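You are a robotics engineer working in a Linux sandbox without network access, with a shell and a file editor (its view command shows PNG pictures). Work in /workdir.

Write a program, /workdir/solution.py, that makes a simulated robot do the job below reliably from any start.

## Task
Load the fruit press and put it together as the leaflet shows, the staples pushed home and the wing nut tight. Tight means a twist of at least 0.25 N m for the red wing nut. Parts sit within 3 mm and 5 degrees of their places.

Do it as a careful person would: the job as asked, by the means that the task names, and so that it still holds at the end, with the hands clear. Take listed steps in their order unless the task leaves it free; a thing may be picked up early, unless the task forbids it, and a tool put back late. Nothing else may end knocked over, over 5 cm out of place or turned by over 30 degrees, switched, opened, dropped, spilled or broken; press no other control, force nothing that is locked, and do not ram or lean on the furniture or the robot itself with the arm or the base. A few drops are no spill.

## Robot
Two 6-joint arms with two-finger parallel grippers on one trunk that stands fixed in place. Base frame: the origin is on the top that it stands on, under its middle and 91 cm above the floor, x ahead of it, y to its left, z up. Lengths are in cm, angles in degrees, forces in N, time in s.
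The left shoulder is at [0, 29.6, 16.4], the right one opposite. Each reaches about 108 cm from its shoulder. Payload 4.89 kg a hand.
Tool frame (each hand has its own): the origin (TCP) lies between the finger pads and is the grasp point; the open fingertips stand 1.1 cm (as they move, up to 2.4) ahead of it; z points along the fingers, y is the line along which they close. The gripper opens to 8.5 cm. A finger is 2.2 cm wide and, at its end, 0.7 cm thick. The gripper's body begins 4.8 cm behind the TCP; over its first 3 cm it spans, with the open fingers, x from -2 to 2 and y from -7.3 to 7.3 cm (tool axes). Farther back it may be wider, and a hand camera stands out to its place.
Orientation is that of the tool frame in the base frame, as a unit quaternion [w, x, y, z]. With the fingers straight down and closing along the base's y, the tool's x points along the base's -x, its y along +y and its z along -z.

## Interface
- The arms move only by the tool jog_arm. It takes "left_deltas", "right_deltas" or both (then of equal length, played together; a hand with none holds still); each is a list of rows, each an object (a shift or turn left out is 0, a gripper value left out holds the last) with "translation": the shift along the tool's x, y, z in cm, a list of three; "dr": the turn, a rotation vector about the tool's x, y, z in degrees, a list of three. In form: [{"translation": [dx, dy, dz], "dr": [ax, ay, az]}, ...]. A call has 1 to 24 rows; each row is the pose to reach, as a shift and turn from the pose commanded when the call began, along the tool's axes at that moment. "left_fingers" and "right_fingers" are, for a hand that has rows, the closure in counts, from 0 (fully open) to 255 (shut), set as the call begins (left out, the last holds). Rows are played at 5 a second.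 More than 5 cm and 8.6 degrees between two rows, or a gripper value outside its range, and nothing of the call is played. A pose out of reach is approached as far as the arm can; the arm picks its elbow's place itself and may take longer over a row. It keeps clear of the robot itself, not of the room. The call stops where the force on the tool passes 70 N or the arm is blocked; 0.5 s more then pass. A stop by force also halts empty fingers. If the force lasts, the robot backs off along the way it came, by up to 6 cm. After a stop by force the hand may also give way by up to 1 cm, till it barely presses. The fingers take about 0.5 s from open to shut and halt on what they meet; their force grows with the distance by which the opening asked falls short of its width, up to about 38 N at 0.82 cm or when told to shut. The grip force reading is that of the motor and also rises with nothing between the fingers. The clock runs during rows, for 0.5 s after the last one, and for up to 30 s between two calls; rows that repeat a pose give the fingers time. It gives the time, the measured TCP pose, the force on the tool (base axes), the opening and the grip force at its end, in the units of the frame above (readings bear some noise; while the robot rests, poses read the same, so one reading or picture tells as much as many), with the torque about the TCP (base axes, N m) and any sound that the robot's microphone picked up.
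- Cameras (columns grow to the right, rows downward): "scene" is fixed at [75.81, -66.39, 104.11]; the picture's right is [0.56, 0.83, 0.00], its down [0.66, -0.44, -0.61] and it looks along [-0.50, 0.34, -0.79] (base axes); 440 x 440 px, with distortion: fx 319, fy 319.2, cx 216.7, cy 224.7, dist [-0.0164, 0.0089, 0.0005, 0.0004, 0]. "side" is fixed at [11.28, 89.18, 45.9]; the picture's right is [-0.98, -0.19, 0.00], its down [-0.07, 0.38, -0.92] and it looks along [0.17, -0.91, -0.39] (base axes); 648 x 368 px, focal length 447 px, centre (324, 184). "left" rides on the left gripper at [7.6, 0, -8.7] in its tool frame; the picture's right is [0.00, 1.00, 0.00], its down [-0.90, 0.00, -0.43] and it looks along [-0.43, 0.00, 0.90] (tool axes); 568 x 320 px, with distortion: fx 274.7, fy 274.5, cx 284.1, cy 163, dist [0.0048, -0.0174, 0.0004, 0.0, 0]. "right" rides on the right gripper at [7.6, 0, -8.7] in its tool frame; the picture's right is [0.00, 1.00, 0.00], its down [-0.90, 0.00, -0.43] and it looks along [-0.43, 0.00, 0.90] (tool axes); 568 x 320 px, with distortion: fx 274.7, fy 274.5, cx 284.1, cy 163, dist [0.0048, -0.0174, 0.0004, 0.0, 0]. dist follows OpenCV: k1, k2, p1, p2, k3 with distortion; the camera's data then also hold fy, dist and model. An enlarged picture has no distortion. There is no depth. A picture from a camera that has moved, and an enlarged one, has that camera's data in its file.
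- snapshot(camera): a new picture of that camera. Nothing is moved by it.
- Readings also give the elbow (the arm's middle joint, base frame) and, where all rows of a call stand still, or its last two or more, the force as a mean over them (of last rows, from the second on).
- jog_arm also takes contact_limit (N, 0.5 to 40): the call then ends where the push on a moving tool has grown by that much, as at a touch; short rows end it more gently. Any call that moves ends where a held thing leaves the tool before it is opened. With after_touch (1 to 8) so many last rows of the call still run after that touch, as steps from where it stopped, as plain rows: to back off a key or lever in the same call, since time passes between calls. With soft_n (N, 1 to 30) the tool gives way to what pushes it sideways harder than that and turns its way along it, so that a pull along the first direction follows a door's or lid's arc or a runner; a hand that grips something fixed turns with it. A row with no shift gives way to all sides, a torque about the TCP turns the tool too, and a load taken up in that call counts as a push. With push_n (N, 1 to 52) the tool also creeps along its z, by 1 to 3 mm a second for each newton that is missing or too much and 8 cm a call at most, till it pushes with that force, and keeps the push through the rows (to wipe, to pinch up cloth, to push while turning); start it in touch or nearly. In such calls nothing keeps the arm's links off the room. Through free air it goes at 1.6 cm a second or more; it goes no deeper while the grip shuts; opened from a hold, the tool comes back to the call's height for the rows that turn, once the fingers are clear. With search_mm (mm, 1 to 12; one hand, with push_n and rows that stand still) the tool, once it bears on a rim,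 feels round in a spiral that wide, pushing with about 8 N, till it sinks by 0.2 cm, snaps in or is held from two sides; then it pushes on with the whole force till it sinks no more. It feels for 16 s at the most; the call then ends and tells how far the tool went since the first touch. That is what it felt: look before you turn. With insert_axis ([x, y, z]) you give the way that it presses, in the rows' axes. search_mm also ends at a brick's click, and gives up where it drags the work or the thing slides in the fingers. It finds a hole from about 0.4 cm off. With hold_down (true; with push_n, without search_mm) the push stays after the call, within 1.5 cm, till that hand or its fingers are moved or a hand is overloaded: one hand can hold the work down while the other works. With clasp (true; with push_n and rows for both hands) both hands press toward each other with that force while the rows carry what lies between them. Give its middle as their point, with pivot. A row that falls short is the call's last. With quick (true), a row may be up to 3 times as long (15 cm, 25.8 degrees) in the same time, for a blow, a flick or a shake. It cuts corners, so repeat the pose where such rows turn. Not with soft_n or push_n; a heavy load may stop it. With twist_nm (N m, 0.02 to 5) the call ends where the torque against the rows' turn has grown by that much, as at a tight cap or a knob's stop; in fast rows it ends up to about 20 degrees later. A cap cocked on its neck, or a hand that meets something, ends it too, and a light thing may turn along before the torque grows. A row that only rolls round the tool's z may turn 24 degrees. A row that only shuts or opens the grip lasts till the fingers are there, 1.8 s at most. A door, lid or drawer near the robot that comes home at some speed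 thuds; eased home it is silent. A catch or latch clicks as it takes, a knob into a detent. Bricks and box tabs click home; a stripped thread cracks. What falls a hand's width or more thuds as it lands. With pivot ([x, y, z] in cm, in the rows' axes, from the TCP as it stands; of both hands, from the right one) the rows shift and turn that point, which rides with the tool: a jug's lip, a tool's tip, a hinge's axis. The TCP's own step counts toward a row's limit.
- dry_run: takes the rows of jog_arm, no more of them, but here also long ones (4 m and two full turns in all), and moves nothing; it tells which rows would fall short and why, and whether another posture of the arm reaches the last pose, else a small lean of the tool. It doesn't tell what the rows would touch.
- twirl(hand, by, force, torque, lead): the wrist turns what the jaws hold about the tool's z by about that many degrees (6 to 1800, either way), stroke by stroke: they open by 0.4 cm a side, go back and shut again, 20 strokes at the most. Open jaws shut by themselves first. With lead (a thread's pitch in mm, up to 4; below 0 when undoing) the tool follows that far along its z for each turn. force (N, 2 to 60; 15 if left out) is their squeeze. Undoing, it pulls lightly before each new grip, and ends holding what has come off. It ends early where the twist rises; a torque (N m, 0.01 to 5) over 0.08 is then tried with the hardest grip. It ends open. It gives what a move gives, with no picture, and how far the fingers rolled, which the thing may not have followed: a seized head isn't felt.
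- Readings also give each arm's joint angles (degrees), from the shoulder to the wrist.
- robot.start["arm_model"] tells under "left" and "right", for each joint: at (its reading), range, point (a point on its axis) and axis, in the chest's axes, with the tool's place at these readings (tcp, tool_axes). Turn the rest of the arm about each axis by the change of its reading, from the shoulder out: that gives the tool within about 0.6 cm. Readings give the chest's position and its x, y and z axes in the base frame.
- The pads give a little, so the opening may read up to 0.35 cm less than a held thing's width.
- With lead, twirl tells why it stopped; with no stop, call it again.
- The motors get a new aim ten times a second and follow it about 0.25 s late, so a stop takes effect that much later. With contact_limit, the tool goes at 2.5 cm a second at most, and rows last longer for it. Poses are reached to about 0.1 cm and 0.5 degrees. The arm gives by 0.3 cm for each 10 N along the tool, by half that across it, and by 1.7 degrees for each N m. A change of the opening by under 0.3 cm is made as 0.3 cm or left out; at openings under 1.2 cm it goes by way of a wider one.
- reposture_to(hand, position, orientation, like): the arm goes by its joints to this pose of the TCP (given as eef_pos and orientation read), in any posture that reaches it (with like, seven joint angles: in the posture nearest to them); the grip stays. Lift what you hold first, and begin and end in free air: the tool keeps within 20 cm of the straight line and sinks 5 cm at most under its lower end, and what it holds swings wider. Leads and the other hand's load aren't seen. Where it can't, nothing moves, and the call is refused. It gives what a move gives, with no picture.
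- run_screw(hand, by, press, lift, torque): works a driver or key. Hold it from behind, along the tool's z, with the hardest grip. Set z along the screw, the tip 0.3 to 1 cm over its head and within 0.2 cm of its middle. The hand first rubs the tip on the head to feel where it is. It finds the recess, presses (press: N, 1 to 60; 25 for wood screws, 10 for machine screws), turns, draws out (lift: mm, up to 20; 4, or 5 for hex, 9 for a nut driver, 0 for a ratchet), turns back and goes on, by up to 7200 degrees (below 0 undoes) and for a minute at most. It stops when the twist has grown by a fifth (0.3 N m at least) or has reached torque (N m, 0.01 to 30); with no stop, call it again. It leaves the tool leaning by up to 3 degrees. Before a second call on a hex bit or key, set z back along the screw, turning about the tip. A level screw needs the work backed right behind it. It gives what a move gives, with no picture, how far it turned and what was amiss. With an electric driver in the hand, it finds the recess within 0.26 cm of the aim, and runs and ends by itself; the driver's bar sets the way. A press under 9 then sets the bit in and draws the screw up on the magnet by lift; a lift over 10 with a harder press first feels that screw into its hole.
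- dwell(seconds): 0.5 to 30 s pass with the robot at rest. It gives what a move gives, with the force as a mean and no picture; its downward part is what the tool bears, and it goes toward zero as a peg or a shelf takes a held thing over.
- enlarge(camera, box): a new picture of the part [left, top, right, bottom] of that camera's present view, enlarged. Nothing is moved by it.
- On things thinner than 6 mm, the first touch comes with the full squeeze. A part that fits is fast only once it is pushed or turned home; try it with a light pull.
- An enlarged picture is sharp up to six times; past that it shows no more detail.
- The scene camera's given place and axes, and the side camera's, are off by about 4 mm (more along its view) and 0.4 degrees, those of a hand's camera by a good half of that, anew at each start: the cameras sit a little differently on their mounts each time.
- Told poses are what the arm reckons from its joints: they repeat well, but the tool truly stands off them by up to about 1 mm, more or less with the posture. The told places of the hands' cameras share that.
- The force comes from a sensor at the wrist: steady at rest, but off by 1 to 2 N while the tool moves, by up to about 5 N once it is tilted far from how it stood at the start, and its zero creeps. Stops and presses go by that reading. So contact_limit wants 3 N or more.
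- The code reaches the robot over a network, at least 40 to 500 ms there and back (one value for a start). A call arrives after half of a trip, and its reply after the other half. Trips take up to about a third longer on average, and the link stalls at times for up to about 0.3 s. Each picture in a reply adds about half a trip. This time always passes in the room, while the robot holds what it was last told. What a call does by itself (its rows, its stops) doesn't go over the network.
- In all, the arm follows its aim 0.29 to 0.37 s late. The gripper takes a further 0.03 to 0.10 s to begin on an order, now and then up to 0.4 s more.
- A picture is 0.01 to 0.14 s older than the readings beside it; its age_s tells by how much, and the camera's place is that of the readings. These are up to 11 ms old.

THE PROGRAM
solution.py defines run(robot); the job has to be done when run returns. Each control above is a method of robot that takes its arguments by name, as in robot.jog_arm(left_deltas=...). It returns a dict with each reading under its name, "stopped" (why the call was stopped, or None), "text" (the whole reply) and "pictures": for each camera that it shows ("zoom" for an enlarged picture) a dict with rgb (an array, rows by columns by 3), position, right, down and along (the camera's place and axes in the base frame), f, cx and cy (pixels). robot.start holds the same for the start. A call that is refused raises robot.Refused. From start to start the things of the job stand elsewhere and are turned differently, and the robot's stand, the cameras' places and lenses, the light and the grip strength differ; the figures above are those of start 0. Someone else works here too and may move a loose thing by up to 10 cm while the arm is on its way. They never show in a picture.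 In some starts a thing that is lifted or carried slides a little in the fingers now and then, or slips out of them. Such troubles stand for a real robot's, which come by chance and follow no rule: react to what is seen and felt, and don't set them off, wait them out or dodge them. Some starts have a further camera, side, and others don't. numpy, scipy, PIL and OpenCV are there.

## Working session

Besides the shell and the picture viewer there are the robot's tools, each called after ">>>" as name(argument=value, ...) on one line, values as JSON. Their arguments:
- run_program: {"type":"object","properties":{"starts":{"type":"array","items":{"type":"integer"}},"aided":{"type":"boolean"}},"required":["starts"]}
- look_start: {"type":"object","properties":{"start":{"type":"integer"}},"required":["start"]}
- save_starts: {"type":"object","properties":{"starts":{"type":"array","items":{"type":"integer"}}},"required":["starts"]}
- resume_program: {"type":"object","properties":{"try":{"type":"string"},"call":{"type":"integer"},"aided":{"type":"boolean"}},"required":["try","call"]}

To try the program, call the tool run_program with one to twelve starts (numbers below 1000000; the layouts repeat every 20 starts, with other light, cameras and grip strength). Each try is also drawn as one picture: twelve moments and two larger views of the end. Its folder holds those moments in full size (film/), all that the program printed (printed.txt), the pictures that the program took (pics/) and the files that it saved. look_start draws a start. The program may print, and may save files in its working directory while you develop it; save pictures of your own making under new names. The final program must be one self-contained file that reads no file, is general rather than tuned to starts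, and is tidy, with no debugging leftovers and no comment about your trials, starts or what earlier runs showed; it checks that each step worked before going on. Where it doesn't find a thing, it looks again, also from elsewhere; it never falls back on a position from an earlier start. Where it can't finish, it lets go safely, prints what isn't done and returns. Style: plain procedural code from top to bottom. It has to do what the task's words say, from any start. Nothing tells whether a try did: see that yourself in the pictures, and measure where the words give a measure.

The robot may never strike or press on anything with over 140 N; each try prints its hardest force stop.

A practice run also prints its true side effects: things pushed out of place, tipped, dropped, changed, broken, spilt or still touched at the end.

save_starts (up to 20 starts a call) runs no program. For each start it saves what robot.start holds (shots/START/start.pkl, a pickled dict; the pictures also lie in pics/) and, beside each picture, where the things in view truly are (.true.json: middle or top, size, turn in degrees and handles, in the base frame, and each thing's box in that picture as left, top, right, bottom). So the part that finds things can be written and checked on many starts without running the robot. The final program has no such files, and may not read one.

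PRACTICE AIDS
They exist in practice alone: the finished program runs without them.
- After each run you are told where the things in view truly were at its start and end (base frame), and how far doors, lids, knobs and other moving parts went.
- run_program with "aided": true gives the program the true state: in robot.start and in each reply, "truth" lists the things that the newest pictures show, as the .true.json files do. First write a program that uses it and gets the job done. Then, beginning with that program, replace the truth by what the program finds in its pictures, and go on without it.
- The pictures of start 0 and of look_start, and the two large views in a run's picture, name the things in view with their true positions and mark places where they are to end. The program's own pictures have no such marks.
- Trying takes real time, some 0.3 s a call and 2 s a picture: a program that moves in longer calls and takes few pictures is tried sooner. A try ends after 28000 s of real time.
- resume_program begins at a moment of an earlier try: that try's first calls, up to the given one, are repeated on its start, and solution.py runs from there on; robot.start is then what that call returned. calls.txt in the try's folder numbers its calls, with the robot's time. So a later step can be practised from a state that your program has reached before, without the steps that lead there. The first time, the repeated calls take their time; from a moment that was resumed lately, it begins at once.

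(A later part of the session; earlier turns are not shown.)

```bash
cd /workdir; cat src/40_vision.py src/45_finding.py
```

```text
# ---------------------------------------------------------------- pictures and edge fitting

MOUNT = {'left': np.eye(4), 'right': np.eye(4)}
STEP = np.float32(1 / 4000)


def view_of(picture, hand, blockers=()):
    """A picture without distortion, with its camera; blockers are solids that may hide things in it."""
    rgb, f = picture['rgb'], float(picture['f'])
    centre = np.array([picture['cx'], picture['cy']]) - 0.5
    if 'dist' in picture:
        given = np.array([[f, 0, centre[0]], [0, picture.get('fy', f), centre[1]], [0, 0, 1]])
        wanted = np.array([[f, 0, centre[0]], [0, f, centre[1]], [0, 0, 1]])
        maps = cv2.initUndistortRectifyMap(given, np.array(picture['dist'], float), None, wanted, rgb.shape[1::-1], cv2.CV_32FC1)
        rgb = cv2.remap(rgb, *maps, cv2.INTER_CUBIC, borderMode=cv2.BORDER_REPLICATE)
    left, _, right = np.linalg.svd(np.c_[picture['right'], picture['down'], picture['along']])
    return {'hand': hand, 'told': frame(left @ right, picture['position']), 'f': f, 'centre': centre, 'rgb': rgb,
            'slopes': {}, 'blockers': list(blockers)}


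def tones_of(view, blur):
    """The picture's brightness and two colour contrasts, on a scale that shade doesn't change."""
    red, green, blue = np.moveaxis(np.log(view['rgb'].astype(np.float32) + 20), 2, 0)
    return cv2.GaussianBlur(np.dstack([(red + green + blue) / 3, 1.5 * (red - green), 1.2 * (green - blue)]), (0, 0), blur)


def camera_of(view):
    return view['told'] @ MOUNT[view['hand']]


def projected(view, points):
    local = moved(inv(camera_of(view)), points)
    depth = np.maximum(local[..., 2], 0.5)
    return local[..., :2] * (view['f'] / depth)[..., None] + view['centre'], depth


def in_picture(view, pixels, border=3):
    return ((pixels > border) & (pixels < np.array(view['rgb'].shape[1::-1]) - 1 - border)).all(-1)


def sampled(image, pixels):
    return cv2.remap(image, pixels.astype(np.float32), None, cv2.INTER_LINEAR, borderMode=cv2.BORDER_REPLICATE)


def slopes_of(view, blur):
    """The tones' slopes along columns and rows, scaled so that a sharp step reads its own height in STEP units."""
    level = int(np.clip(round(2 * np.log2(max(blur, 1.0))), 0, 6))
    if level not in view['slopes']:
        sigma = 2 ** (level / 2)
        soft, scale = tones_of(view, sigma), 2.5 * np.hypot(sigma, 1.0) / 8 / STEP
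        view['slopes'][level] = [cv2.Sobel(soft, -1, 1 - i, i, scale=scale).round().astype(np.int16) for i in (0, 1)]
    return view['slopes'][level]


def hidden(points, eye, solids):
    """Which points have one of the solids between them and the eye."""
    towards = eye - points
    starts = points + 0.2 * unit(towards)
    found = np.zeros(len(points), bool)
    for planes in solids:
        offset = starts @ planes[:, :3].T + planes[:, 3] + 0.04
        speed = towards @ planes[:, :3].T
        crossing = -offset / np.where(np.abs(speed) < 1e-9, 1e-9, speed)
        enter = np.where(speed < 0, crossing, 0).max(1)
        leave = np.where(speed >= 0, crossing, 1).min(1)
        found |= np.maximum(enter, 0) < np.minimum(leave, 1)
    return found


def facing_edges(shape, eye):
    """The edges of a shape that show from an eye, given in the shape's frame."""
    edges = shape['edges']
    towards = unit(eye - edges[:, :3])
    first, second = (edges[:, 6:9] * towards).sum(1), (edges[:, 9:12] * towards).sum(1)
    shown = np.where(edges[:, 12] > 0, first * second < 0, np.maximum(first, second) > 0.05)
    shown &= np.abs((edges[:, 3:6] * towards).sum(1)) < 0.97
    if len(shape['solids']) > 1:
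        shown[shown] = ~hidden(edges[shown, :3], eye, shape['solids'])
    corner, beside = edges[:, 6:9] + edges[:, 9:12], unit(np.cross(edges[:, 3:6], towards))
    outward = np.where((first * second < 0)[:, None], beside * np.sign((beside * corner).sum(1))[:, None], unit(corner))
    inset = corner / (1 + (edges[:, 6:9] * edges[:, 9:12]).sum(1, keepdims=True))
    return np.c_[edges[:, :3] + edges[:, 13:] * (outward - inset), edges[:, 3:]][shown]


def visible_edges(shape, pose, view, blockers):
    eye = camera_of(view)[:3, 3]
    edges = facing_edges(shape, moved(inv(pose), eye))
    points = moved(pose, edges[:, :3])
    inside = in_picture(view, projected(view, points)[0])
    edges, points = edges[inside], points[inside]
    ray = moved(pose, shape['middle']) + np.linspace(0, 1, 40)[:, None] * (eye - moved(pose, shape['middle']))
    near = [planes for planes in list(blockers) + view['blockers'] if depth_outside(planes, ray).min() < shape['reach']]
    return edges[~hidden(points, eye, near)]


def edge_matches(view, pose, edges, span):
    """Looks across each edge sample for the picture's edge, up to span cm to either side.

    Gives the offsets (cm), their strengths (0 to 1), the points, and the direction in which each point has to move.
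    """
    points = moved(pose, edges[:, :3])
    pixels, depth = projected(view, points)
    along = unit(projected(view, points + 0.05 * edges[:, 3:6] @ pose[:3, :3].T)[0] - pixels)
    across = np.c_[-along[:, 1], along[:, 0]]
    scale = view['f'] / depth
    reach = np.maximum(span * scale, 2.0)
    steps = np.linspace(-1, 1, 21)
    probes = pixels[:, None] + (reach[:, None] * steps)[..., None] * across[:, None]
    by_column, by_row = (STEP * sampled(slope, probes) for slope in slopes_of(view, 0.16 * np.median(reach)))
    rise = norm(by_column * across[:, None, :1] + by_row * across[:, None, 1:], axis=2)
    drift = norm(by_column * along[:, None, :1] + by_row * along[:, None, 1:], axis=2)
    clean = np.maximum(rise - 1.2 * drift, 0)[:, 1:-1]
    strength = clean ** 2 / (clean ** 2 + 0.09 ** 2) * ((rise[:, 1:-1] >= rise[:, :-2]) & (rise[:, 1:-1] > rise[:, 2:]))
    best = (strength * (clean + 0.1) ** 0.3 * np.exp(-1.5 * steps[1:-1] ** 2)).argmax(1)
    rows = np.arange(len(best))
    before, peak, after = (rise[rows, best + i] for i in range(3))
    fine = np.clip(0.5 * (before - after) / np.minimum(before - 2 * peak + after, -1e-6), -0.5, 0.5)
    offset = (steps[best + 1] + 0.1 * fine) * reach / scale
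    direction = np.c_[across, -(across * (pixels - view['centre'])).sum(1) / view['f']] @ camera_of(view)[:3, :3].T
    return offset, strength[rows, best], points, direction


LOOSE = np.array([3, 3, 3, 30, 30, 30.0])
LEVEL = np.array([3, 3, 0.001, 0.01, 0.01, 30.0])
SPANS = (1.0, 0.7, 0.5, 0.35, 0.25, 0.18, 0.15)


def fitted(shape, pose, views, blockers=(), slack=LOOSE, spans=SPANS, axes=np.eye(3), calibrate=False):
    """Moves a shape until its edges lie on those in the views; gives the pose and how well they agree (0 to 1).

    slack is how far it may well be off, in shifts and turns along the given axes. With calibrate, the mounts
    of the hands' cameras are fitted along with it.
    """
    hands = sorted({view['hand'] for view in views}) if calibrate else []
    slack = np.concatenate([slack] + [np.full(6, 0.5)] * len(hands))
    total = np.zeros(len(slack))
    for number, span in enumerate(spans):
        if number % 3 == 0:
            shown = [(view, visible_edges(shape, pose, view, blockers)) for view in views]
        middle = moved(pose, shape['middle'])
        offsets, strengths, rows = [np.zeros(0)], [np.zeros(0)], [np.zeros((0, len(slack)))]
        for view, edges in shown:
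            if len(edges) < 4:
                continue
            offset, strength, points, direction = edge_matches(view, pose, edges, span)
            row = np.zeros((len(offset), len(slack)))
            row[:, :6] = np.c_[direction @ axes, np.radians(np.cross(points - middle, direction) @ axes)]
            if calibrate:
                camera, column = camera_of(view), 6 + 6 * hands.index(view['hand'])
                lever = np.cross(points - camera[:3, 3], direction)
                row[:, column:column + 6] = -np.c_[direction @ camera[:3, :3], np.radians(lever @ camera[:3, :3])]
            offsets.append(offset), strengths.append(strength), rows.append(row)
        offset, strength, row = np.concatenate(offsets), np.concatenate(strengths), np.vstack(rows)
        step = np.zeros(len(slack))
        for scale in (span, 0.5 * span, 0.3 * span):
            weight = strength / (1 + ((offset - row @ step) / scale) ** 2) ** 2 / span ** 2
            normal = row.T @ (row * weight[:, None]) + np.diag(slack ** -2.0)
            step = np.linalg.solve(normal, row.T @ (weight * offset) - total / slack ** 2)
        total += step
        pose = shift(*axes @ step[:3]) @ turned_about(pose, middle, axes @ step[3:6])
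        for i, hand in enumerate(hands):
            MOUNT[hand] = MOUNT[hand] @ shift(*step[6 + 6 * i:9 + 6 * i]) @ turn(*step[9 + 6 * i:12 + 6 * i])
    agreement = strength * np.exp(-((offset - row @ step) / 0.12) ** 2)
    return pose, agreement.sum() / (len(agreement) + 15)



# ---------------------------------------------------------------- finding things in wide views

CELL, BINS, RIM = np.array([0.4, 0.4, 0.6]), 8, 60

# Hue with its spread, and the range of saturation.
COLOURS = {'green': (132, 30, 0.3, 3), 'pale': (61, 15, 0.33, 0.7), 'wood': (48, 14, 0.55, 1.3), 'brown': (35, 10, 0.6, 1.4),
           'red': (8, 16, 0.9, 4), 'yellow': (72, 14, 0.7, 3), 'any': (0, 9999, -1, 9)}

# How many there are, their colour, the angle after which they repeat, how far they may lean, and how they can lie.
KINDS = {
    'pan': (1, 'green', 360, 0, [turn()]),
    'board': (2, 'any', 180, 0, [turn()]),
    'plate': (1, 'red', 0, 30, [turn(), turn(x=180)]),
    'nut': (1, 'red', 180, 15, [turn(), turn(x=180), turn(x=90), turn(x=-90)]),
    'washer': (1, 'yellow', 0, 15, [turn()]),
    'staple': (2, 'red', 360, 0, [turn(), turn(y=90), turn(x=90), turn(x=180)]),
    'moon': (2, 'wood', 360, 30, [turn(), turn(x=180), turn(x=90)]),
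    'bag': (2, 'pale', 360, 30, [turn(), turn(x=90), turn(x=-90)]),
    'half': (2, 'wood', 360, 30, [turn(), turn(x=-90), turn(x=90)]),
    'block': (2, 'brown', 180, 15, [turn(), turn(y=90), turn(x=90)]),
}


def likeness(tones, colour):
    hue, spread, low, high = COLOURS[colour]
    off = wrapped(np.degrees(np.arctan2(tones[..., 2], tones[..., 1])) - hue) / spread
    saturation = np.hypot(tones[..., 1], tones[..., 2])
    return np.clip(1 + np.minimum(saturation - low, high - saturation) / (0.25 * abs(low)), 0, 1) / (1 + off ** 4)


def cue_maps(view):
    """For each pixel: how near it is to an edge in each level direction and in any, and how like each colour it is (0 to 255)."""
    by_column, by_row = (STEP * slope for slope in slopes_of(view, 1.0))
    xx, yy, xy = (by_column ** 2).sum(2), (by_row ** 2).sum(2), (by_column * by_row).sum(2)
    rise, angle = np.hypot(xx - yy, 2 * xy) ** 0.5, np.arctan2(2 * xy, xx - yy) / 2
    pixels = np.dstack(np.meshgrid(*map(np.arange, rise.shape[::-1])))
    across = np.dstack([np.cos(angle), np.sin(angle)])
    crest = (rise >= sampled(rise, pixels + across)) & (rise >= sampled(rise, pixels - across))
    strength = crest * rise ** 3 / (rise ** 3 + 0.11 ** 3)
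    normal = np.dstack([across, -(across * (pixels - view['centre'])).sum(2) / view['f']]) @ camera_of(view)[:3, :3].T
    heading = np.degrees(np.arctan2(normal[..., 1], normal[..., 0]))
    maps = np.dstack([strength * np.clip(1.5 - np.abs(wrapped(heading - 180 * b / BINS, 180)) / 20, 0, 1) for b in range(BINS)])
    maps = cv2.GaussianBlur(cv2.dilate(maps.astype(np.float32), np.ones((3, 3))), (0, 0), 1.1)
    maps = np.maximum(maps - 0.7 * cv2.blur(maps.mean(2), (15, 15))[..., None], 0)
    tones = tones_of(view, 0.8)
    return [cv2.convertScaleAbs(cue * view['free'], alpha=255)
            for cue in (*np.moveaxis(maps, 2, 0), maps.max(2), *[likeness(tones, colour) for colour in COLOURS])]


def cue_volume(views, corner=(0, -62, 0), size=(76, 124, 12.6)):
    """By height, cue and place in a box, over the table unless given: how well the views agree on that cue there (0 to 255)."""
    *cells, layers = (size / CELL).round().astype(int)
    total, share = np.zeros((layers, BINS + 1 + len(COLOURS), *cells), np.uint16), 256 // max(len(views), 16)
    for view in views:
        maps = cue_maps(view)
        lens = np.array([[view['f'], 0, view['centre'][0]], [0, view['f'], view['centre'][1]], [0, 0, 1]])
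        for layer in range(layers):
            warp = (lens @ inv(camera_of(view))[:3] @ frame(np.diag(CELL), corner) @ shift(z=layer))[:, [1, 0, 3]]
            places = np.tensordot(warp, [*np.indices(cells)[::-1], np.ones(cells)], 1)
            pixels = cv2.convertMaps(*np.float32(np.clip(places[:2] / np.maximum(places[2], 1), -9, 9999)), cv2.CV_16SC2)
            weight = np.uint16(np.clip((75 - places[2]) / 25, 0, 1) * (places[2] > 5) * share)
            for cue, sums in zip(maps, total[layer]):
                sums += weight * cv2.remap(cue, *pixels, cv2.INTER_LINEAR)
    cues = np.zeros((*total.shape[:2], cells[0] + 2 * RIM, cells[1] + 2 * RIM), np.uint8)
    for layer, sums in zip(cues, total):
        layer[:, RIM:-RIM, RIM:-RIM] = sums / (sums[-1] / np.float32(255) + share / 2)
    return {'cues': cues, 'corner': np.array(corner, float), 'cells': tuple(cells)}


def cells_of(volume, points):
    """The row, column and layer of the volume in which each point lies."""
    cells = ((points - volume['corner']) / CELL).round().astype(int) + (RIM, RIM, 0)
    return np.clip(cells, 0, np.array(volume['cues'].shape)[[2, 3, 0]] - 1)


def colour_cue(kind):
    return BINS + 1 + list(COLOURS).index(KINDS[kind][1])


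def upper_edges(shape, pose, count):
    """Some edges that show from above, and points on the faces just inside them."""
    edges = placed(pose, {'solids': [], 'edges': facing_edges(shape, moved(inv(pose), (0, 0, 200)))})['edges']
    edges = edges[(np.maximum(edges[:, 8], edges[:, 11]) > 0.5) & (edges[:, 2] < edges[:, 2].min() + 9)]
    edges = edges[np.linspace(0, len(edges) - 1, min(len(edges), count)).astype(int)]
    return edges, edges[:, :3] - 0.35 * unit((edges[:, 6:9] + edges[:, 9:12]) * (1, 1, 0))


def postures(kind, rest, floors=()):
    """The ways in which a kind may lie so and lean, before its turn about the vertical: on the table, or else at these heights."""
    shape, lean = SHAPES[kind], 30 if len(floors) else KINDS[kind][3]
    leans = [turn(*xy) for angle in range(15, lean + 1, 15) for xy in arc(angle, count=4 + angle // 5)]
    bases = {'staple': (0, BOARD_TOP, 1.6), 'washer': (0, BOARD_TOP, 2.0), 'pan': (0,), 'board': (0,)}.get(kind, (0, BOARD_TOP))
    for leaning, base in [(turn(), base) for base in floors or bases] + [(leaning, base) for leaning in leans for base in floors or [0]]:
        pose = leaning @ rest @ shift(*-shape['middle'])
        yield shift(z=base - moved(pose, shape['edges'][:, :3])[:, 2].min()) @ pose, 1 - tilt_of(leaning) / 400


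def summed(volume, points, cues):
    """For each place of the volume, the mean of the cues at these points around it."""
    (rows, columns), total = volume['cells'], np.zeros(volume['cells'], np.uint16)
    for (i, j, layer), cue in zip(cells_of(volume, points + volume['corner'] * (1, 1, 0)), np.broadcast_to(cues, len(points))):
        total += volume['cues'][layer, cue, i:i + rows, j:j + columns]
    return total.astype(np.float32) / np.float32(255 * len(points))


def likely_poses(volume, kind, count, rest, floors=()):
    """The poses at which a kind agrees best with the volume: a few for each of the best places."""
    shape, poses, maps = SHAPES[kind], [], []
    for posture, odds in postures(kind, rest, floors):
        edges, inside = upper_edges(shape, posture, int(30 + 4 * shape['reach']))
        best, best_yaw = np.zeros((2, *volume['cells']), np.float32)
        for yaw in np.arange(0, KINDS[kind][2] or 1, 9 if shape['reach'] < 12 else 3):
            bins = ((np.degrees(np.arctan2(edges[:, 3], -edges[:, 4])) + yaw) * BINS / 180).round().astype(int) % BINS
            score = summed(volume, moved(turn(z=yaw), edges[:, :3]), np.where(np.abs(edges[:, 5]) < 0.6, bins, BINS))
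            score *= 0.25 + summed(volume, moved(turn(z=yaw), inside[::3]), colour_cue(kind))
            np.copyto(best_yaw, yaw, where=score > best)
            np.maximum(best, score, out=best)
        poses.append((posture, best_yaw))
        maps.append(best * odds)
    maps, found = np.array(maps), []
    overall = maps.max(0)
    for _ in range(count):
        i, j = np.unravel_index(overall.argmax(), overall.shape)
        first = np.maximum((i - 5, j - 5), 0)
        around, group = maps[:, first[0]:i + 6, first[1]:j + 6], []
        for number in np.argsort(-around.max((1, 2)))[:3 + len(floors)]:
            cell = first + np.unravel_index(around[number].argmax(), around.shape[1:])
            group.append(shift(*volume['corner'][:2] + cell * CELL[:2]) @ turn(z=poses[number][1][tuple(cell)]) @ poses[number][0])
        found.append(group)
        overall[max(i - 7, 0):i + 8, max(j - 7, 0):j + 8] = 0
    return found
```

```bash
cd /workdir; cat src/50_motion.py
```

```text
# ---------------------------------------------------------------- moving

READING = {}
THINGS = {}
HELD = {}
BEYOND = joined(prism(rectangle(78, 130, -90, 90), 0, 120, 200))
LOW_AIR = joined(prism(rectangle(14, 90, -62, 62), 0, 8.0, 50))
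LEAFLET_AIR = joined(placed(ACROSS_X, prism(np.array([[-11.5, 0], [12, 0], [12, 28], [3.5, 28]]), -22.5, 22.5, 3.0)))


class Trouble(Exception):
    """A step didn't go as it should; it may be tried again after a new look round."""


class Setback(Trouble):
    """A step has to be done again, but all is known."""


def noted(reply):
    READING.update({key: value for key, value in reply.items() if key != 'pictures'})
    for hand, held in HELD.items():
        THINGS[held['name']]['pose'] = tool_pose(hand) @ held['pose']
    return reply


def tool_pose(hand):
    w, x, y, z = READING[hand + '_orientation']
    return frame(Rotation.from_quat([x, y, z, w]).as_matrix(), READING[hand + '_eef_pos'])


def joints_now(hand):
    return np.delete(np.array(READING[hand + '_joint angles'], float), 2)


def gap_now(hand):
    return float(np.clip(READING[hand + '_finger_gap'], 0, OPEN))


def obstacles(left_out=None):
    """Shapes and poses of the robot's pole, the collars round its arms' feet, the room beyond the work, and all things but one."""
    fixed = [(POLE, np.eye(4)), (BEYOND, np.eye(4))] + [(COLLAR, shift(*point[:2])) for point in SHOULDER.values()]
    return fixed + [(SHAPES[thing['kind']], thing['pose']) for name, thing in THINGS.items() if name != left_out]


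def kept_clear(left_out=None):
    """The obstacles, and the air that a travelling arm leaves over the table and round the leaflet."""
    around = [(LEAFLET_AIR, THINGS['leaflet']['pose'])] if 'leaflet' in THINGS else []
    return obstacles(left_out) + [(LOW_AIR, np.eye(4))] + around


def solids_of(things):
    return [planes @ inv(pose) for shape, pose in things for planes in shape['solids']]


def hand_room(tool, gap, things, load=None):
    """How far the gripper and its load (shape and pose in the tool frame) keep from the table and the things."""
    room = 3.0
    for shape, pose in [(gripper_shape(gap), tool)] + ([(load[0], tool @ load[1])] if load else []):
        room = min(moved(pose, shape['edges'][:, :3])[:, 2].min(), distance_between(shape, pose, things, room))
    return room


def arm_room(hand, joints, gap, things, other_joints, load=None, other_gap=OPEN):
    """How far the arm keeps from the table and the things, and arm and load from the robot itself."""
    room = body_room(hand, joints, gap, other_joints, other_gap)
    if room < 0:
        return room
    balls = np.vstack(arm_balls(hand, joints)[1:])
    if load:
        own = np.vstack([arm_balls(hand, joints)[0], *arm_balls(OTHER[hand], other_joints)])
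        pose, other_hand = link_poses(hand, joints)[4] @ load[1], (gripper_shape(other_gap), link_poses(OTHER[hand], other_joints)[4])
        room = distance_between(load[0], pose, [other_hand], distance_to(load[0], pose, own[:, :3], own[:, 3], room))
    return min(room, (balls[:, 2] - balls[:, 3]).min(),
               *[distance_to(shape, pose, balls[:, :3], balls[:, 3], room) for shape, pose in things])


def room_at(hand, joints, gap, things, load=None):
    room = arm_room(hand, joints, gap, things, joints_now(OTHER[hand]), load, gap_now(OTHER[hand]))
    return min(room, hand_room(link_poses(hand, joints)[4], gap, things, load))


def load_of(hand):
    return (SHAPES[THINGS[HELD[hand]['name']]['kind']], HELD[hand]['pose']) if hand in HELD else None


def line(start, end, step=4.5, angle=8.0):
    """Poses along the straight way from one pose to another."""
    way, vector = end[:3, 3] - start[:3, 3], rotation_vector(inv(start) @ end)
    count = int(max(1, np.ceil(norm(way) / step), np.ceil(norm(vector) / angle)))
    return [shift(*way * part) @ start @ turn(*vector * part) for part in np.arange(1, count + 1) / count]


def rows_for(base, poses):
    steps = [inv(base) @ pose for pose in poses]
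    return [{'translation': step[:3, 3].tolist(), 'dr': rotation_vector(step).tolist()} for step in steps]


def in_reach(robot, hand, poses):
    return 'fall short' not in robot.dry_run(**{hand + '_deltas': rows_for(tool_pose(hand), poses)})['text']


def play(robot, hand, poses, gap=None, **options):
    """Takes the tool through the poses; gives the reason for a stop, or None."""
    if gap is not None:
        options[hand + '_fingers'] = int(np.clip(round(255 * (1 - gap / OPEN)), 0, 255))
    poses = [tool_pose(hand), *poses]
    for first in range(1, len(poses), 20):
        options[hand + '_deltas'] = rows_for(poses[first - 1], poses[first:first + 20])
        reply = noted(robot.jog_arm(**options))
        if reply['stopped'] or any('out of reach' in key for key in reply):
            return reply['stopped'] or 'out of reach'
    return None


def glide(robot, hand, goal, step=3.0, **options):
    return play(robot, hand, line(tool_pose(hand), goal, step) + [goal], **options)


def set_fingers(robot, hand, gap):
    play(robot, hand, [tool_pose(hand)] * 3, gap)
    return gap_now(hand)


def joint_way(hand, stations):
    """Joint angles along straight joint moves through the stations, close enough to serve as rows."""
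    fine = [a + (b - a) * part for a, b in zip(stations, stations[1:])
            for part in np.linspace(0, 1, int(np.abs(b - a).max() / 0.7) + 2)[1:]]
    way, last, before = [], link_poses(hand, stations[0])[4], stations[0]
    for joints in fine:
        if len(line(last, link_poses(hand, joints)[4], 4.6, 8.0)) > 1 or np.abs(joints - (way or stations[:1])[-1]).max() > 12:
            way.append(before)
            last = link_poses(hand, before)[4]
        before = joints
    return way + [stations[-1]]


def searched_way(hand, first, last, clear, passable):
    """Joint stations from first to last, or None: a tree of clear moves grows from either end, by the shortest detours first."""
    dice, trees = np.random.default_rng(int(READING['time'])), [[[first]], [[last]]]
    vias = first + (last - first) * dice.uniform(-0.1, 1.1, (700, 1))
    vias += dice.normal(size=(700, 6)) * (25, 14, 14, 18, 12, 35) * dice.uniform(0.2, 1.3, (700, 1))

    def length(a, b):
        return norm((link_poses(hand, a)[4] - link_poses(hand, b)[4])[:3, 3]) + 0.2 * norm((a - b) * (1, 1, 1, 1, 1, 0.4))

    for via in sorted(vias, key=lambda via: length(first, via) + length(via, last)):
        if via[2] < 30 or link_poses(hand, via)[4][2, 2] > 0.2 or not clear(via):
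            continue
        ways = []
        for tree in trees:
            nearest = sorted(tree, key=lambda way: norm((way[-1] - via) * (1, 1, 1, 0.5, 0.5, 0.2)))[:2]
            ways.append(next((way + [via] for way in sorted(nearest, key=len) if passable([way[-1], via])), None))
            tree += ways[-1:] if ways[-1] else []
        if all(ways):
            stations = ways[0] + ways[1][-2::-1]
            for i in range(len(stations) - 2, 0, -1):
                if len(stations) > 3 and passable([stations[i - 1], stations[i + 1]]):
                    del stations[i]
            return stations
    return None


def route(hand, goal, gap, search=False, unusual=False):
    """Poses that take the hand to the goal clear of everything and above all that is loose, or None.

    With search, it looks further when the usual ways are barred; with unusual, it leaves those out.
    """
    start, things, load = tool_pose(hand), kept_clear(HELD.get(hand, {}).get('name')), load_of(hand)
    first, last = joints_now(hand), joints_for(hand, goal)
    if last is None:
        return None
    ends = [(pose[:3, 3], room_at(hand, joints, gap, things, load)) for pose, joints in ((start, first), (goal, last))]

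    def raised(pose, height):
        return joints_for(hand, shift(z=max(0, height - pose[2, 3])) @ pose)

    def clear(joints):
        point = link_poses(hand, joints)[4][:3, 3]
        needed = min(2.0, *[room - 0.15 + 0.15 * norm(point - end) for end, room in ends])
        return room_at(hand, joints, gap, things, load) >= needed

    def passable(stations):
        way = joint_way(hand, stations)
        return all(clear(joints) for joints in way[2::4] + way[::4] + way[1::2])

    detours = [[]] + [[raised(start, height), raised(goal, height)] for height in (18, 24, 30, 36, 43)]
    for height in (32, 42):
        hub = np.array([(first[0] + last[0]) / 2, -5, 88 - height / 2, 83 - height / 2, 90, (first[5] + last[5]) / 2])
        detours.append([raised(start, height), hub, raised(goal, height)])
        detours.append([raised(start, height), np.r_[first[0], hub[1:]], np.r_[last[0], hub[1:]], raised(goal, height)])
    ways = ([first, *detour, last] for detour in detours if not unusual and all(joints is not None for joints in detour))
    stations = next(filter(passable, ways), None) or (search and searched_way(hand, first, last, clear, passable))
    return [link_poses(hand, joints)[4] for joints in joint_way(hand, stations)] if stations else None


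def travel(robot, hand, goal, gap=None):
    """Moves the hand through free air; where it is halted, it backs up a little and takes another way."""
    for attempt in range(3):
        poses = route(hand, goal, gap or gap_now(hand), True, attempt > 0)
        if poses is None:
            raise Trouble('there is no clear way for the %s arm' % hand)
        poses.insert(0, tool_pose(hand))
        stopped = play(robot, hand, poses[1:] + poses[-1:], gap)
        if stopped and stopped != 'out of reach':
            raise Trouble(stopped)
        if stopped:
            nearest = min(range(len(poses)), key=lambda row: len(line(tool_pose(hand), poses[row], 0.2, 0.5)))
            glide(robot, hand, poses[max(nearest - 1, 0)])
            continue
        for _ in range(3):
            if norm((goal - tool_pose(hand))[:3, 3]) > 0.15:
                noted(robot.dwell(seconds=0.5))
                glide(robot, hand, goal)
        if norm((goal - tool_pose(hand))[:3, 3]) < 0.6:
            return
    raise Trouble('the %s arm fell short' % hand)


def arrives(robot, hand, goal, gap=None):
    """Like travel, where there is another choice if the hand doesn't get there."""
    try:
        travel(robot, hand, goal, gap)
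    except Trouble as trouble:
        print(trouble)
        return False
    return True


def parked_joints(heading):
    return np.array([-heading, -20, 100, 80, 90, -heading / 2])


def parked_pose(hand, heading):
    return link_poses(hand, parked_joints(heading))[4]


def park(robot, hand, heading=60):
    """Takes an arm out of the way; the other one first, if that bars it."""
    other, joints = OTHER[hand], parked_joints(heading)
    if np.abs(joints_now(hand) - joints)[:3].max() < 3:
        return
    if body_room(hand, joints, OPEN, joints_now(other)) < 2 or not arrives(robot, hand, parked_pose(hand, heading)):
        travel(robot, other, parked_pose(other, 60))
        travel(robot, hand, parked_pose(hand, heading))
```

```bash
cd /workdir; cat src/55_looking.py
```

```text
# ---------------------------------------------------------------- looking

# Where the left camera aims for the survey, and the heading from which it looks; mirrored for the right one.
STATIONS = [(22, 26, -90), (46, 26, -90), (40, 14, -30), (16, 14, -30), (46, 20, 90), (22, 20, 90), (34, 40, 110), (34, 32, 150)]

# Changes of pose after which a kind looks much the same, though it isn't.
TWINS = {'half': [flip @ turn(z=21.75 * staves) for flip in (turn(), shift(z=WALL_TOP) @ turn(y=180)) for staves in (0, 1, -1, 2, -2)][1:],
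         'block': [turned_about(turn(), (0, 0, 1.2), (0, 90, 0))]}
FIXED = np.full(6, 0.001)
FAIR, GOOD = 0.42, 0.6
FALLEN = set()


def begin(robot):
    noted(robot.start)
    READING.update(lens={}, tried=[], barred=[])
    for hand in SIDE:
        shot = robot.start['pictures'][hand]
        READING['lens'][hand] = {'f': shot['f'], 'centre': np.array([shot['cx'], shot['cy']]), 'size': np.array(shot['rgb'].shape[1::-1])}
        SHOULDER[hand] = np.array(robot.start['arm_model'][hand]['point'][0]) + READING['chest position']


def shape_of(name):
    return SHAPES[THINGS[name]['kind']]


def middle_of(name):
    return moved(THINGS[name]['pose'], shape_of(name)['middle'])


def points_of(name):
    return moved(THINGS[name]['pose'], shape_of(name)['edges'][:, :3])


def solids_but(name):
    """The solids that may hide a thing."""
    return solids_of([(shape, pose) for shape, pose in obstacles(name) if shape is not COLLAR and shape is not BEYOND])


def aimed(point, distance, yaw, lean):
    """The tool pose whose camera sees the point from a distance, looking towards yaw and leaning from the vertical."""
    tool = turn(z=yaw) @ turn(y=33 - lean) @ DOWN
    sight = (turn(z=yaw) @ turn(y=-lean))[:3, :3] @ (0, 0, -distance)
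    return shift(*point - sight - (tool @ CAMERA)[:3, 3]) @ tool


def robot_solids(hand, joints):
    """The solids of the robot that may come before this hand's camera."""
    other, cube = OTHER[hand], solid(arc(1.05, count=8), -0.9, 0.9)
    balls = np.vstack([*arm_balls(hand, joints)[:2], *arm_balls(other, joints_now(other))])
    arms = [np.c_[cube[:, :3], cube[:, 3] * ball[3] - cube[:, :3] @ ball[:3]] for ball in balls]
    return arms + solids_of([(gripper_shape(gap_now(other)), tool_pose(other))])


def blockers_now(hand):
    return robot_solids(hand, joints_now(hand)) + solids_of([(gripper_shape(gap_now(hand)), tool_pose(hand))])[:-1]


def wide_picture(robot, hand):
    """The whole view of a hand's camera, with a mask of where the robot is out of the way."""
    view = view_of(robot.snapshot(camera=hand)['pictures'][hand], hand, blockers_now(hand))
    camera, size = camera_of(view), view['rgb'].shape[1::-1]
    pixels = np.dstack(np.meshgrid(*[np.arange(4, count, 8) for count in size]))
    rays = np.dstack([(pixels - view['centre']) / view['f'], np.ones(pixels.shape[:2])]).reshape(-1, 3) @ camera[:3, :3].T
    ends = camera[:3, 3] + rays * (camera[2, 3] / np.maximum(-rays[:, 2:], 0.2))
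    free = ~hidden(ends, camera[:3, 3], view['blockers'] + POLE['solids']).reshape(pixels.shape[:2])
    view['free'] = cv2.erode(cv2.resize(free.astype(np.float32), size), np.ones((7, 7)))
    return view


def picture(robot, hand, points, margin=1.5):
    """A view from the hand's camera, enlarged to the points with a margin (cm) around them."""
    lens = READING['lens'][hand]
    local = moved(inv(tool_pose(hand) @ CAMERA @ MOUNT[hand]), points)
    depth = np.maximum(local[:, 2:], 3)
    pixels, spare = local[:, :2] / depth * lens['f'] + lens['centre'], margin * lens['f'] / np.median(depth)
    low, high = np.clip(pixels.min(0) - spare, 0, lens['size']), np.clip(pixels.max(0) + spare, 0, lens['size'])
    size = lens['size'] * np.clip(((high - low) / lens['size']).max(), 1 / 6, 1)
    corner = np.clip((low + high - size) / 2, 0, lens['size'] - size)
    if size[0] > 0.92 * lens['size'][0]:
        return wide_picture(robot, hand)
    box = np.r_[corner, corner + size].round().astype(int).tolist()
    return view_of(robot.enlarge(camera=hand, box=box)['pictures']['zoom'], hand, blockers_now(hand))


def viewpoints(hand, middle, distance, eyes, lean):
    """The tool poses from which a hand's camera sees a point, with their joints and merits, the best first."""
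    options = []
    for yaw in range(-180, 180, 20):
        for steeper, farther in ((0, 0), (12, 0), (24, 0), (0, 8), (16, 8)):
            tool = aimed(middle, distance + farther, yaw, lean - steeper)
            joints, eye = joints_for(hand, tool), (tool @ CAMERA)[:3, 3]
            if allowed(joints, 5):
                apart = 1.3 * min([0.9] + [norm(np.cross(unit(eye - middle), unit(other - middle))) for other in eyes])
                options.append((apart - steeper / 120 - farther / 60 - np.abs(joints - joints_now(hand)).max() / 900, tool, joints))
    return sorted(options, key=lambda option: -option[0])


def take_viewpoint(robot, hand, points, distance, eyes=(), lean=35, hiding=(), keep_from=()):
    """Takes the hand's camera to where it sees the points, from another side than the given eyes; tells whether it could.

    hiding are solids that shouldn't come between; keep_from are joint angles that the other arm is yet to take.
    """
    things, some = kept_clear(), points[::len(points) // 20 + 1]
    options = viewpoints(hand, (points.min(0) + points.max(0)) / 2, distance, eyes, lean)
    for _ in range(3):
        best = None
        for merit, tool, joints in options:
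            if best and merit < best[0]:
                break
            if room_at(hand, joints, OPEN, things) > 2 and all(body_room(hand, joints, OPEN, other) > 2 for other in keep_from):
                merit -= 1.5 * hidden(some, (tool @ CAMERA)[:3, 3], list(hiding) + robot_solids(hand, joints)).mean()
                if (not best or merit > best[0]) and route(hand, tool, OPEN):
                    best = merit, tool
        if not best or arrives(robot, hand, best[1], OPEN):
            return bool(best)
        options = [option for option in options if norm((option[1] - best[1])[:3, 3]) > 12]
    return False


def views_around(robot, hand, name, count, distance):
    views = []
    while len(views) < count and take_viewpoint(robot, hand, points_of(name), distance, [camera_of(view)[:3, 3] for view in views],
                                                hiding=solids_but(name)):
        views.append(picture(robot, hand, points_of(name)))
    return views


def set_pan(pose):
    """Notes where the pan stands, and with it all that is on it."""
    for thing in THINGS.values():
        if 'seat' in thing:
            thing['pose'] = pose @ inv(THINGS['pan']['pose']) @ thing['pose']
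    THINGS['pan']['pose'] = pose


def best_fit(name, views, starts, slack=LOOSE, spans=SPANS, axes=np.eye(3), shape=None, doubt=1.02):
    """The fit from the first starting pose, unless one from another is better by the factor of doubt."""
    blockers = solids_but(name)
    fits = [fitted(shape or shape_of(name), pose, views, blockers, slack, spans, axes) for pose in starts]
    return max(fits, key=lambda fit: fit[1] * (doubt if fit is fits[0] else 1))


def searched_fit(name, views, start):
    """The best fit from around the starting pose; where that is poor, from many others farther off."""
    dice, middle, twins = np.random.default_rng(0), shape_of(name)['middle'], TWINS.get(THINGS[name]['kind'], [])
    pose, score = best_fit(name, views, [start] + [turned_about(start, moved(start, middle), (*xy, 0)) for xy in arc(9, count=4)])
    for spread in (0.3, 0.6, 1.0, 1.5):
        others = [shift(*dice.normal(size=3) * 1.2 * spread) @ turned_about(pose, moved(pose, middle), dice.normal(size=3) * 12 * spread)
                  for pose in ([pose] * 6 if spread < 0.5 else [start, pose] * 10)]
        pose, score = best_fit(name, views, [pose] + others)
        if twins and 'felt' not in THINGS[name]:
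            pose, score = best_fit(name, views, [pose] + [pose @ twin for twin in twins])
        if score > GOOD:
            break
    return pose, score


def colour_match(volume, kind, pose):
    i, j, layer = cells_of(volume, upper_edges(SHAPES[kind], pose, 40)[1]).T
    return volume['cues'][layer, colour_cue(kind), i, j].mean() / 255


def stands_free(kind, pose):
    """Whether a thing could lie so: on the table or on another thing, and in none."""
    others = [(shape_of(name), thing['pose']) for name, thing in THINGS.items() if (kind, thing['kind']) != ('staple', 'holder')]
    others, points = others + [(POLE, np.eye(4))], moved(pose, SHAPES[kind]['edges'][:, :3])
    lowest, gap = points[:, 2].min(), distance_between(SHAPES[kind], pose, others)
    parts = solids_of([(shape, place) for shape, place in others if shape is not SHAPES['board']])
    buried = np.any([depth_outside(planes, points) < -0.15 for planes in parts], 0).mean()
    apart = all(norm((moved(pose, SHAPES[kind]['middle']) - middle_of(name)) * (1, 1, 2)) > 0.5 * SHAPES[kind]['reach'] + 1
                for name, thing in THINGS.items() if thing['kind'] == kind)
    return apart and buried < 0.1 and lowest > -0.6 and gap > -0.5 and (lowest < 2.7 or gap < 0.6)


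def blank_out(volume, name):
    """Takes the cues that a thing accounts for out of the volume."""
    cells, kind, mask = cells_of(volume, points_of(name)), THINGS[name]['kind'], np.zeros(volume['cues'].shape[2:], np.uint8)
    if kind in ('board', 'half'):
        mask[cells[:, 0], cells[:, 1]] = 1
        mask = cv2.dilate(mask, np.ones((3, 3)))
    else:
        cv2.fillConvexPoly(mask, cv2.convexHull(np.int32(cells[:, 1::-1])), 1)
    volume['cues'][:cells[:, 2].max() + 2, :BINS + 1, mask > 0] //= 2 if kind == 'board' else 8


def press_volume(views):
    """The cue volume over the pan, without the edges of what is known there, and the heights at which a thing may lie there."""
    volume = cue_volume(views, THINGS['pan']['pose'][:3, 3] + (-13, -13, FLOOR), (26, 26, 19))
    parts = [points_of(name) for name, thing in THINGS.items() if 'seat' in thing]
    i, j, layer = cells_of(volume, np.vstack([points_of('pan'), *parts])).T
    volume['cues'][layer, :BINS + 1, i, j] //= 4
    return volume, list(np.arange(FLOOR, max([PAN_RIM] + [points[:, 2].max() for points in parts]) + 0.6, 1.2))


def matches_in(volume, views, kind, groups):
    """For each group of starting poses, the best fit of a kind to the views, with its score; edges that the press has anyway don't count."""
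    shape, blockers, fits = SHAPES[kind], solids_but(None), []
    known = np.vstack([points_of(name) for name, thing in THINGS.items() if name == 'pan' or 'seat' in thing])
    for group in groups:
        near = [view for view in views if in_picture(view, projected(view, moved(group[0], shape['middle']))[0], -4 * shape['reach'])]
        for spans in ((0.8, 0.5, 0.35), (0.5, 0.35, 0.3)):
            pose, score = max((fitted(shape, pose, near, blockers, LOOSE if kind in TASK else LEVEL, spans) for pose in group), key=lambda fit: fit[1])
            group = [pose] + [pose @ twin for twin in TWINS.get(kind, []) if score > 0.14]
        overturned = kind in ('moon', 'plate', 'nut') and tilt_of(pose) > 90
        own = (norm(upper_edges(shape, pose, 40)[0][:, None, :3] - known, axis=2).min(1) > 0.6).mean()
        fits.append((score * own * (0.3 + 0.7 * colour_match(volume, kind, pose)) * (0.85 if overturned else 1), pose))
    return fits


def locate(volume, views, kind, former, effort):
    """Adds to the known things those of this kind that the views show; former are the poses at which they were last seen.

    With effort, it also looks for those that lie in unusual ways; where one has fallen, also on the press.
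    """
    names = [name for name in ([kind] if KINDS[kind][0] == 1 else [kind + ' 1', kind + ' 2']) if name not in THINGS]
    rests = KINDS[kind][4][:4 if effort else 2 if kind == 'half' else 1] if names else []
    count = (10 if kind in ('half', 'block', 'staple') else 5) + 3 * effort
    groups = [group for rest in rests for group in likely_poses(volume, kind, count, rest)]
    fits = matches_in(volume, views, kind, groups + [[pose] for pose in former])
    if rests and kind in FALLEN:
        above, floors = press_volume(views)
        fits += matches_in(above, views, kind, [group for rest in rests for group in likely_poses(above, kind, count, rest, floors)])
    for score, pose in sorted(fits, key=lambda fit: -fit[0]):
        if names and score > 0.12 and stands_free(kind, pose):
            THINGS[names[0]] = {'kind': kind, 'pose': pose, 'score': score}
            if over_press(names[0]) and middle_of(names[0])[2] > FLOOR:
                THINGS[names[0]]['seat'] = None
            blank_out(volume, names.pop(0))


def leaflet_in(views):
    """The pose of the leaflet, which stands somewhere behind the press."""
    behind, blockers, views = shift(*THINGS['pan']['pose'][:3, 3]), solids_but(None), [{**view, 'slopes': {}} for view in views]
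    fits = [fitted(SHAPES['leaflet'], behind @ shift(x, y) @ turn(z=-90), views, blockers, LEVEL, (2.2, 2.2, 2.2, 0.8, 0.7, 0.5, 0.5, 0.4))
            for x in range(20, 42, 3) for y in range(-12, 13, 2)]
    return max(fits, key=lambda fit: fit[1])[0]


def pan_in(views):
    """The pan's pose from wide views: first its rim, then the way that its spout points."""
    shape = SHAPES['pan']
    rough = [fitted(shape, group[0], views, slack=LEVEL) for group in likely_poses(cue_volume(views), 'pan', 3, turn())]
    pose = max(rough, key=lambda fit: fit[1])[0]
    edges = shape['edges']
    spout = {**shape, 'edges': edges[edges[:, 1] < -11]}
    pose = max((pose @ turn(z=yaw) for yaw in range(0, 360, 2)), key=lambda pose: fitted(spout, pose, views, (), FIXED, (0.35,))[1])
    pose, score = fitted(shape, pose, views, solids_but('pan'), LEVEL)
    if score < 0.1:
        raise Trouble('the pan is not to be seen')
    return pose


def sweep(robot, offset):
    """Wide views of the whole table from both hands, which keep well above whatever may be on it; after a fall, also of the press."""
    views, eyes = [], []
    for hand in sorted(SIDE, key=lambda hand: -tool_pose(hand)[2, 3]) if THINGS else []:
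        park(robot, hand)
    THINGS['unseen'] = {'kind': 'unseen', 'pose': np.eye(4)}
    try:
        for hand in SIDE:
            park(robot, OTHER[hand])
            for x, y, yaw in STATIONS:
                poses = route(hand, aimed(np.array([x, -SIDE[hand] * y, 0]), 44, -SIDE[hand] * (yaw - offset), 30), OPEN)
                if poses:
                    play(robot, hand, poses + poses[-1:] * 2, OPEN)
                    views.append(wide_picture(robot, hand))
            for _ in range(4 if FALLEN else 0):
                if take_viewpoint(robot, hand, points_of('pan') + (0, 0, 3), 36, eyes, 30):
                    views.append(wide_picture(robot, hand))
                    eyes.append(camera_of(views[-1])[:3, 3])
    finally:
        del THINGS['unseen']
    return views


def calibrate(robot, views):
    """Fits the mounts of both cameras, and the pan's pose, to views of the pan from all round."""
    close = []
    for hand in ('right', 'left'):
        park(robot, OTHER[hand])
        close += views_around(robot, hand, 'pan', 5, 32)
    for _ in range(2):
        set_pan(fitted(SHAPES['pan'], THINGS['pan']['pose'], views + close, solids_but('pan'), LEVEL, calibrate=True)[0])


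def take_stock(views, effort=0):
    """Finds in wide views all that isn't on the press; with more effort also what lies in unusual ways."""
    former = [THINGS.pop(name) for name, thing in list(THINGS.items()) if name != 'pan' and not {'seat', 'lasting'} & set(thing)]
    THINGS['leaflet'] = {'kind': 'leaflet', 'pose': leaflet_in(views)}
    volume = cue_volume(views)
    blank_out(volume, 'pan')
    blank_out(volume, 'leaflet')
    for kind in list(KINDS)[1:]:
        locate(volume, views, kind, [thing['pose'] for thing in former if thing['kind'] == kind], effort)
    for name, thing in list(THINGS.items()):
        if thing['kind'] == 'staple' and 'seat' not in thing and tilt_of(thing['pose']) < 20:
            THINGS['holder of ' + name] = {'kind': 'holder', 'pose': thing['pose']}


def survey(robot, round_number):
    """Looks over the whole table, each round from a little elsewhere; twice if something is missing."""
    for number in (round_number, round_number + 1):
        views = sweep(robot, (0, 15, -12)[number % 3])
        pose = pan_in(views)
        if 'calibrated' not in READING or norm((pose - THINGS['pan']['pose'])[:2, 3]) > 0.5:
            THINGS.setdefault('pan', {'kind': 'pan', 'pose': pose})
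            set_pan(fitted(SHAPES['pan'], pose, views, slack=LEVEL, calibrate='calibrated' not in READING)[0])
            take_stock(views)
            calibrate(robot, views)
            READING['calibrated'] = True
        take_stock(views, min(number, 5))
        kinds = [thing['kind'] for thing in THINGS.values()]
        if all(kinds.count(kind) == KINDS[kind][0] for kind in TASK):
            return


def examine(robot, name):
    """Measures a thing's pose from close by; gives the views."""
    thing, views = THINGS[name], []
    for hand in sorted(SIDE, key=lambda hand: abs(norm(middle_of(name)[:2] - SHOULDER[hand][:2]) - 36)):
        if len(views) < 2:
            park(robot, OTHER[hand])
            views += views_around(robot, hand, name, 2 - len(views), 28)
    pose, score = searched_fit(name, views, thing['pose'])
    if score < FAIR or moved(pose, shape_of(name)['edges'][:, :3])[:, 2].min() < -0.7:
        if thing.pop('seat', 0) is None:
            FALLEN.add(thing['kind'])
        raise Trouble('the %s is not where it was seen' % name)
    thing['pose'], thing['score'] = pose, score
    if THINGS.pop('holder of ' + name, None):
        THINGS['holder at %.0f, %.0f' % tuple(pose[:2, 3])] = {'kind': 'holder', 'pose': pose, 'lasting': True}
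    return views
```

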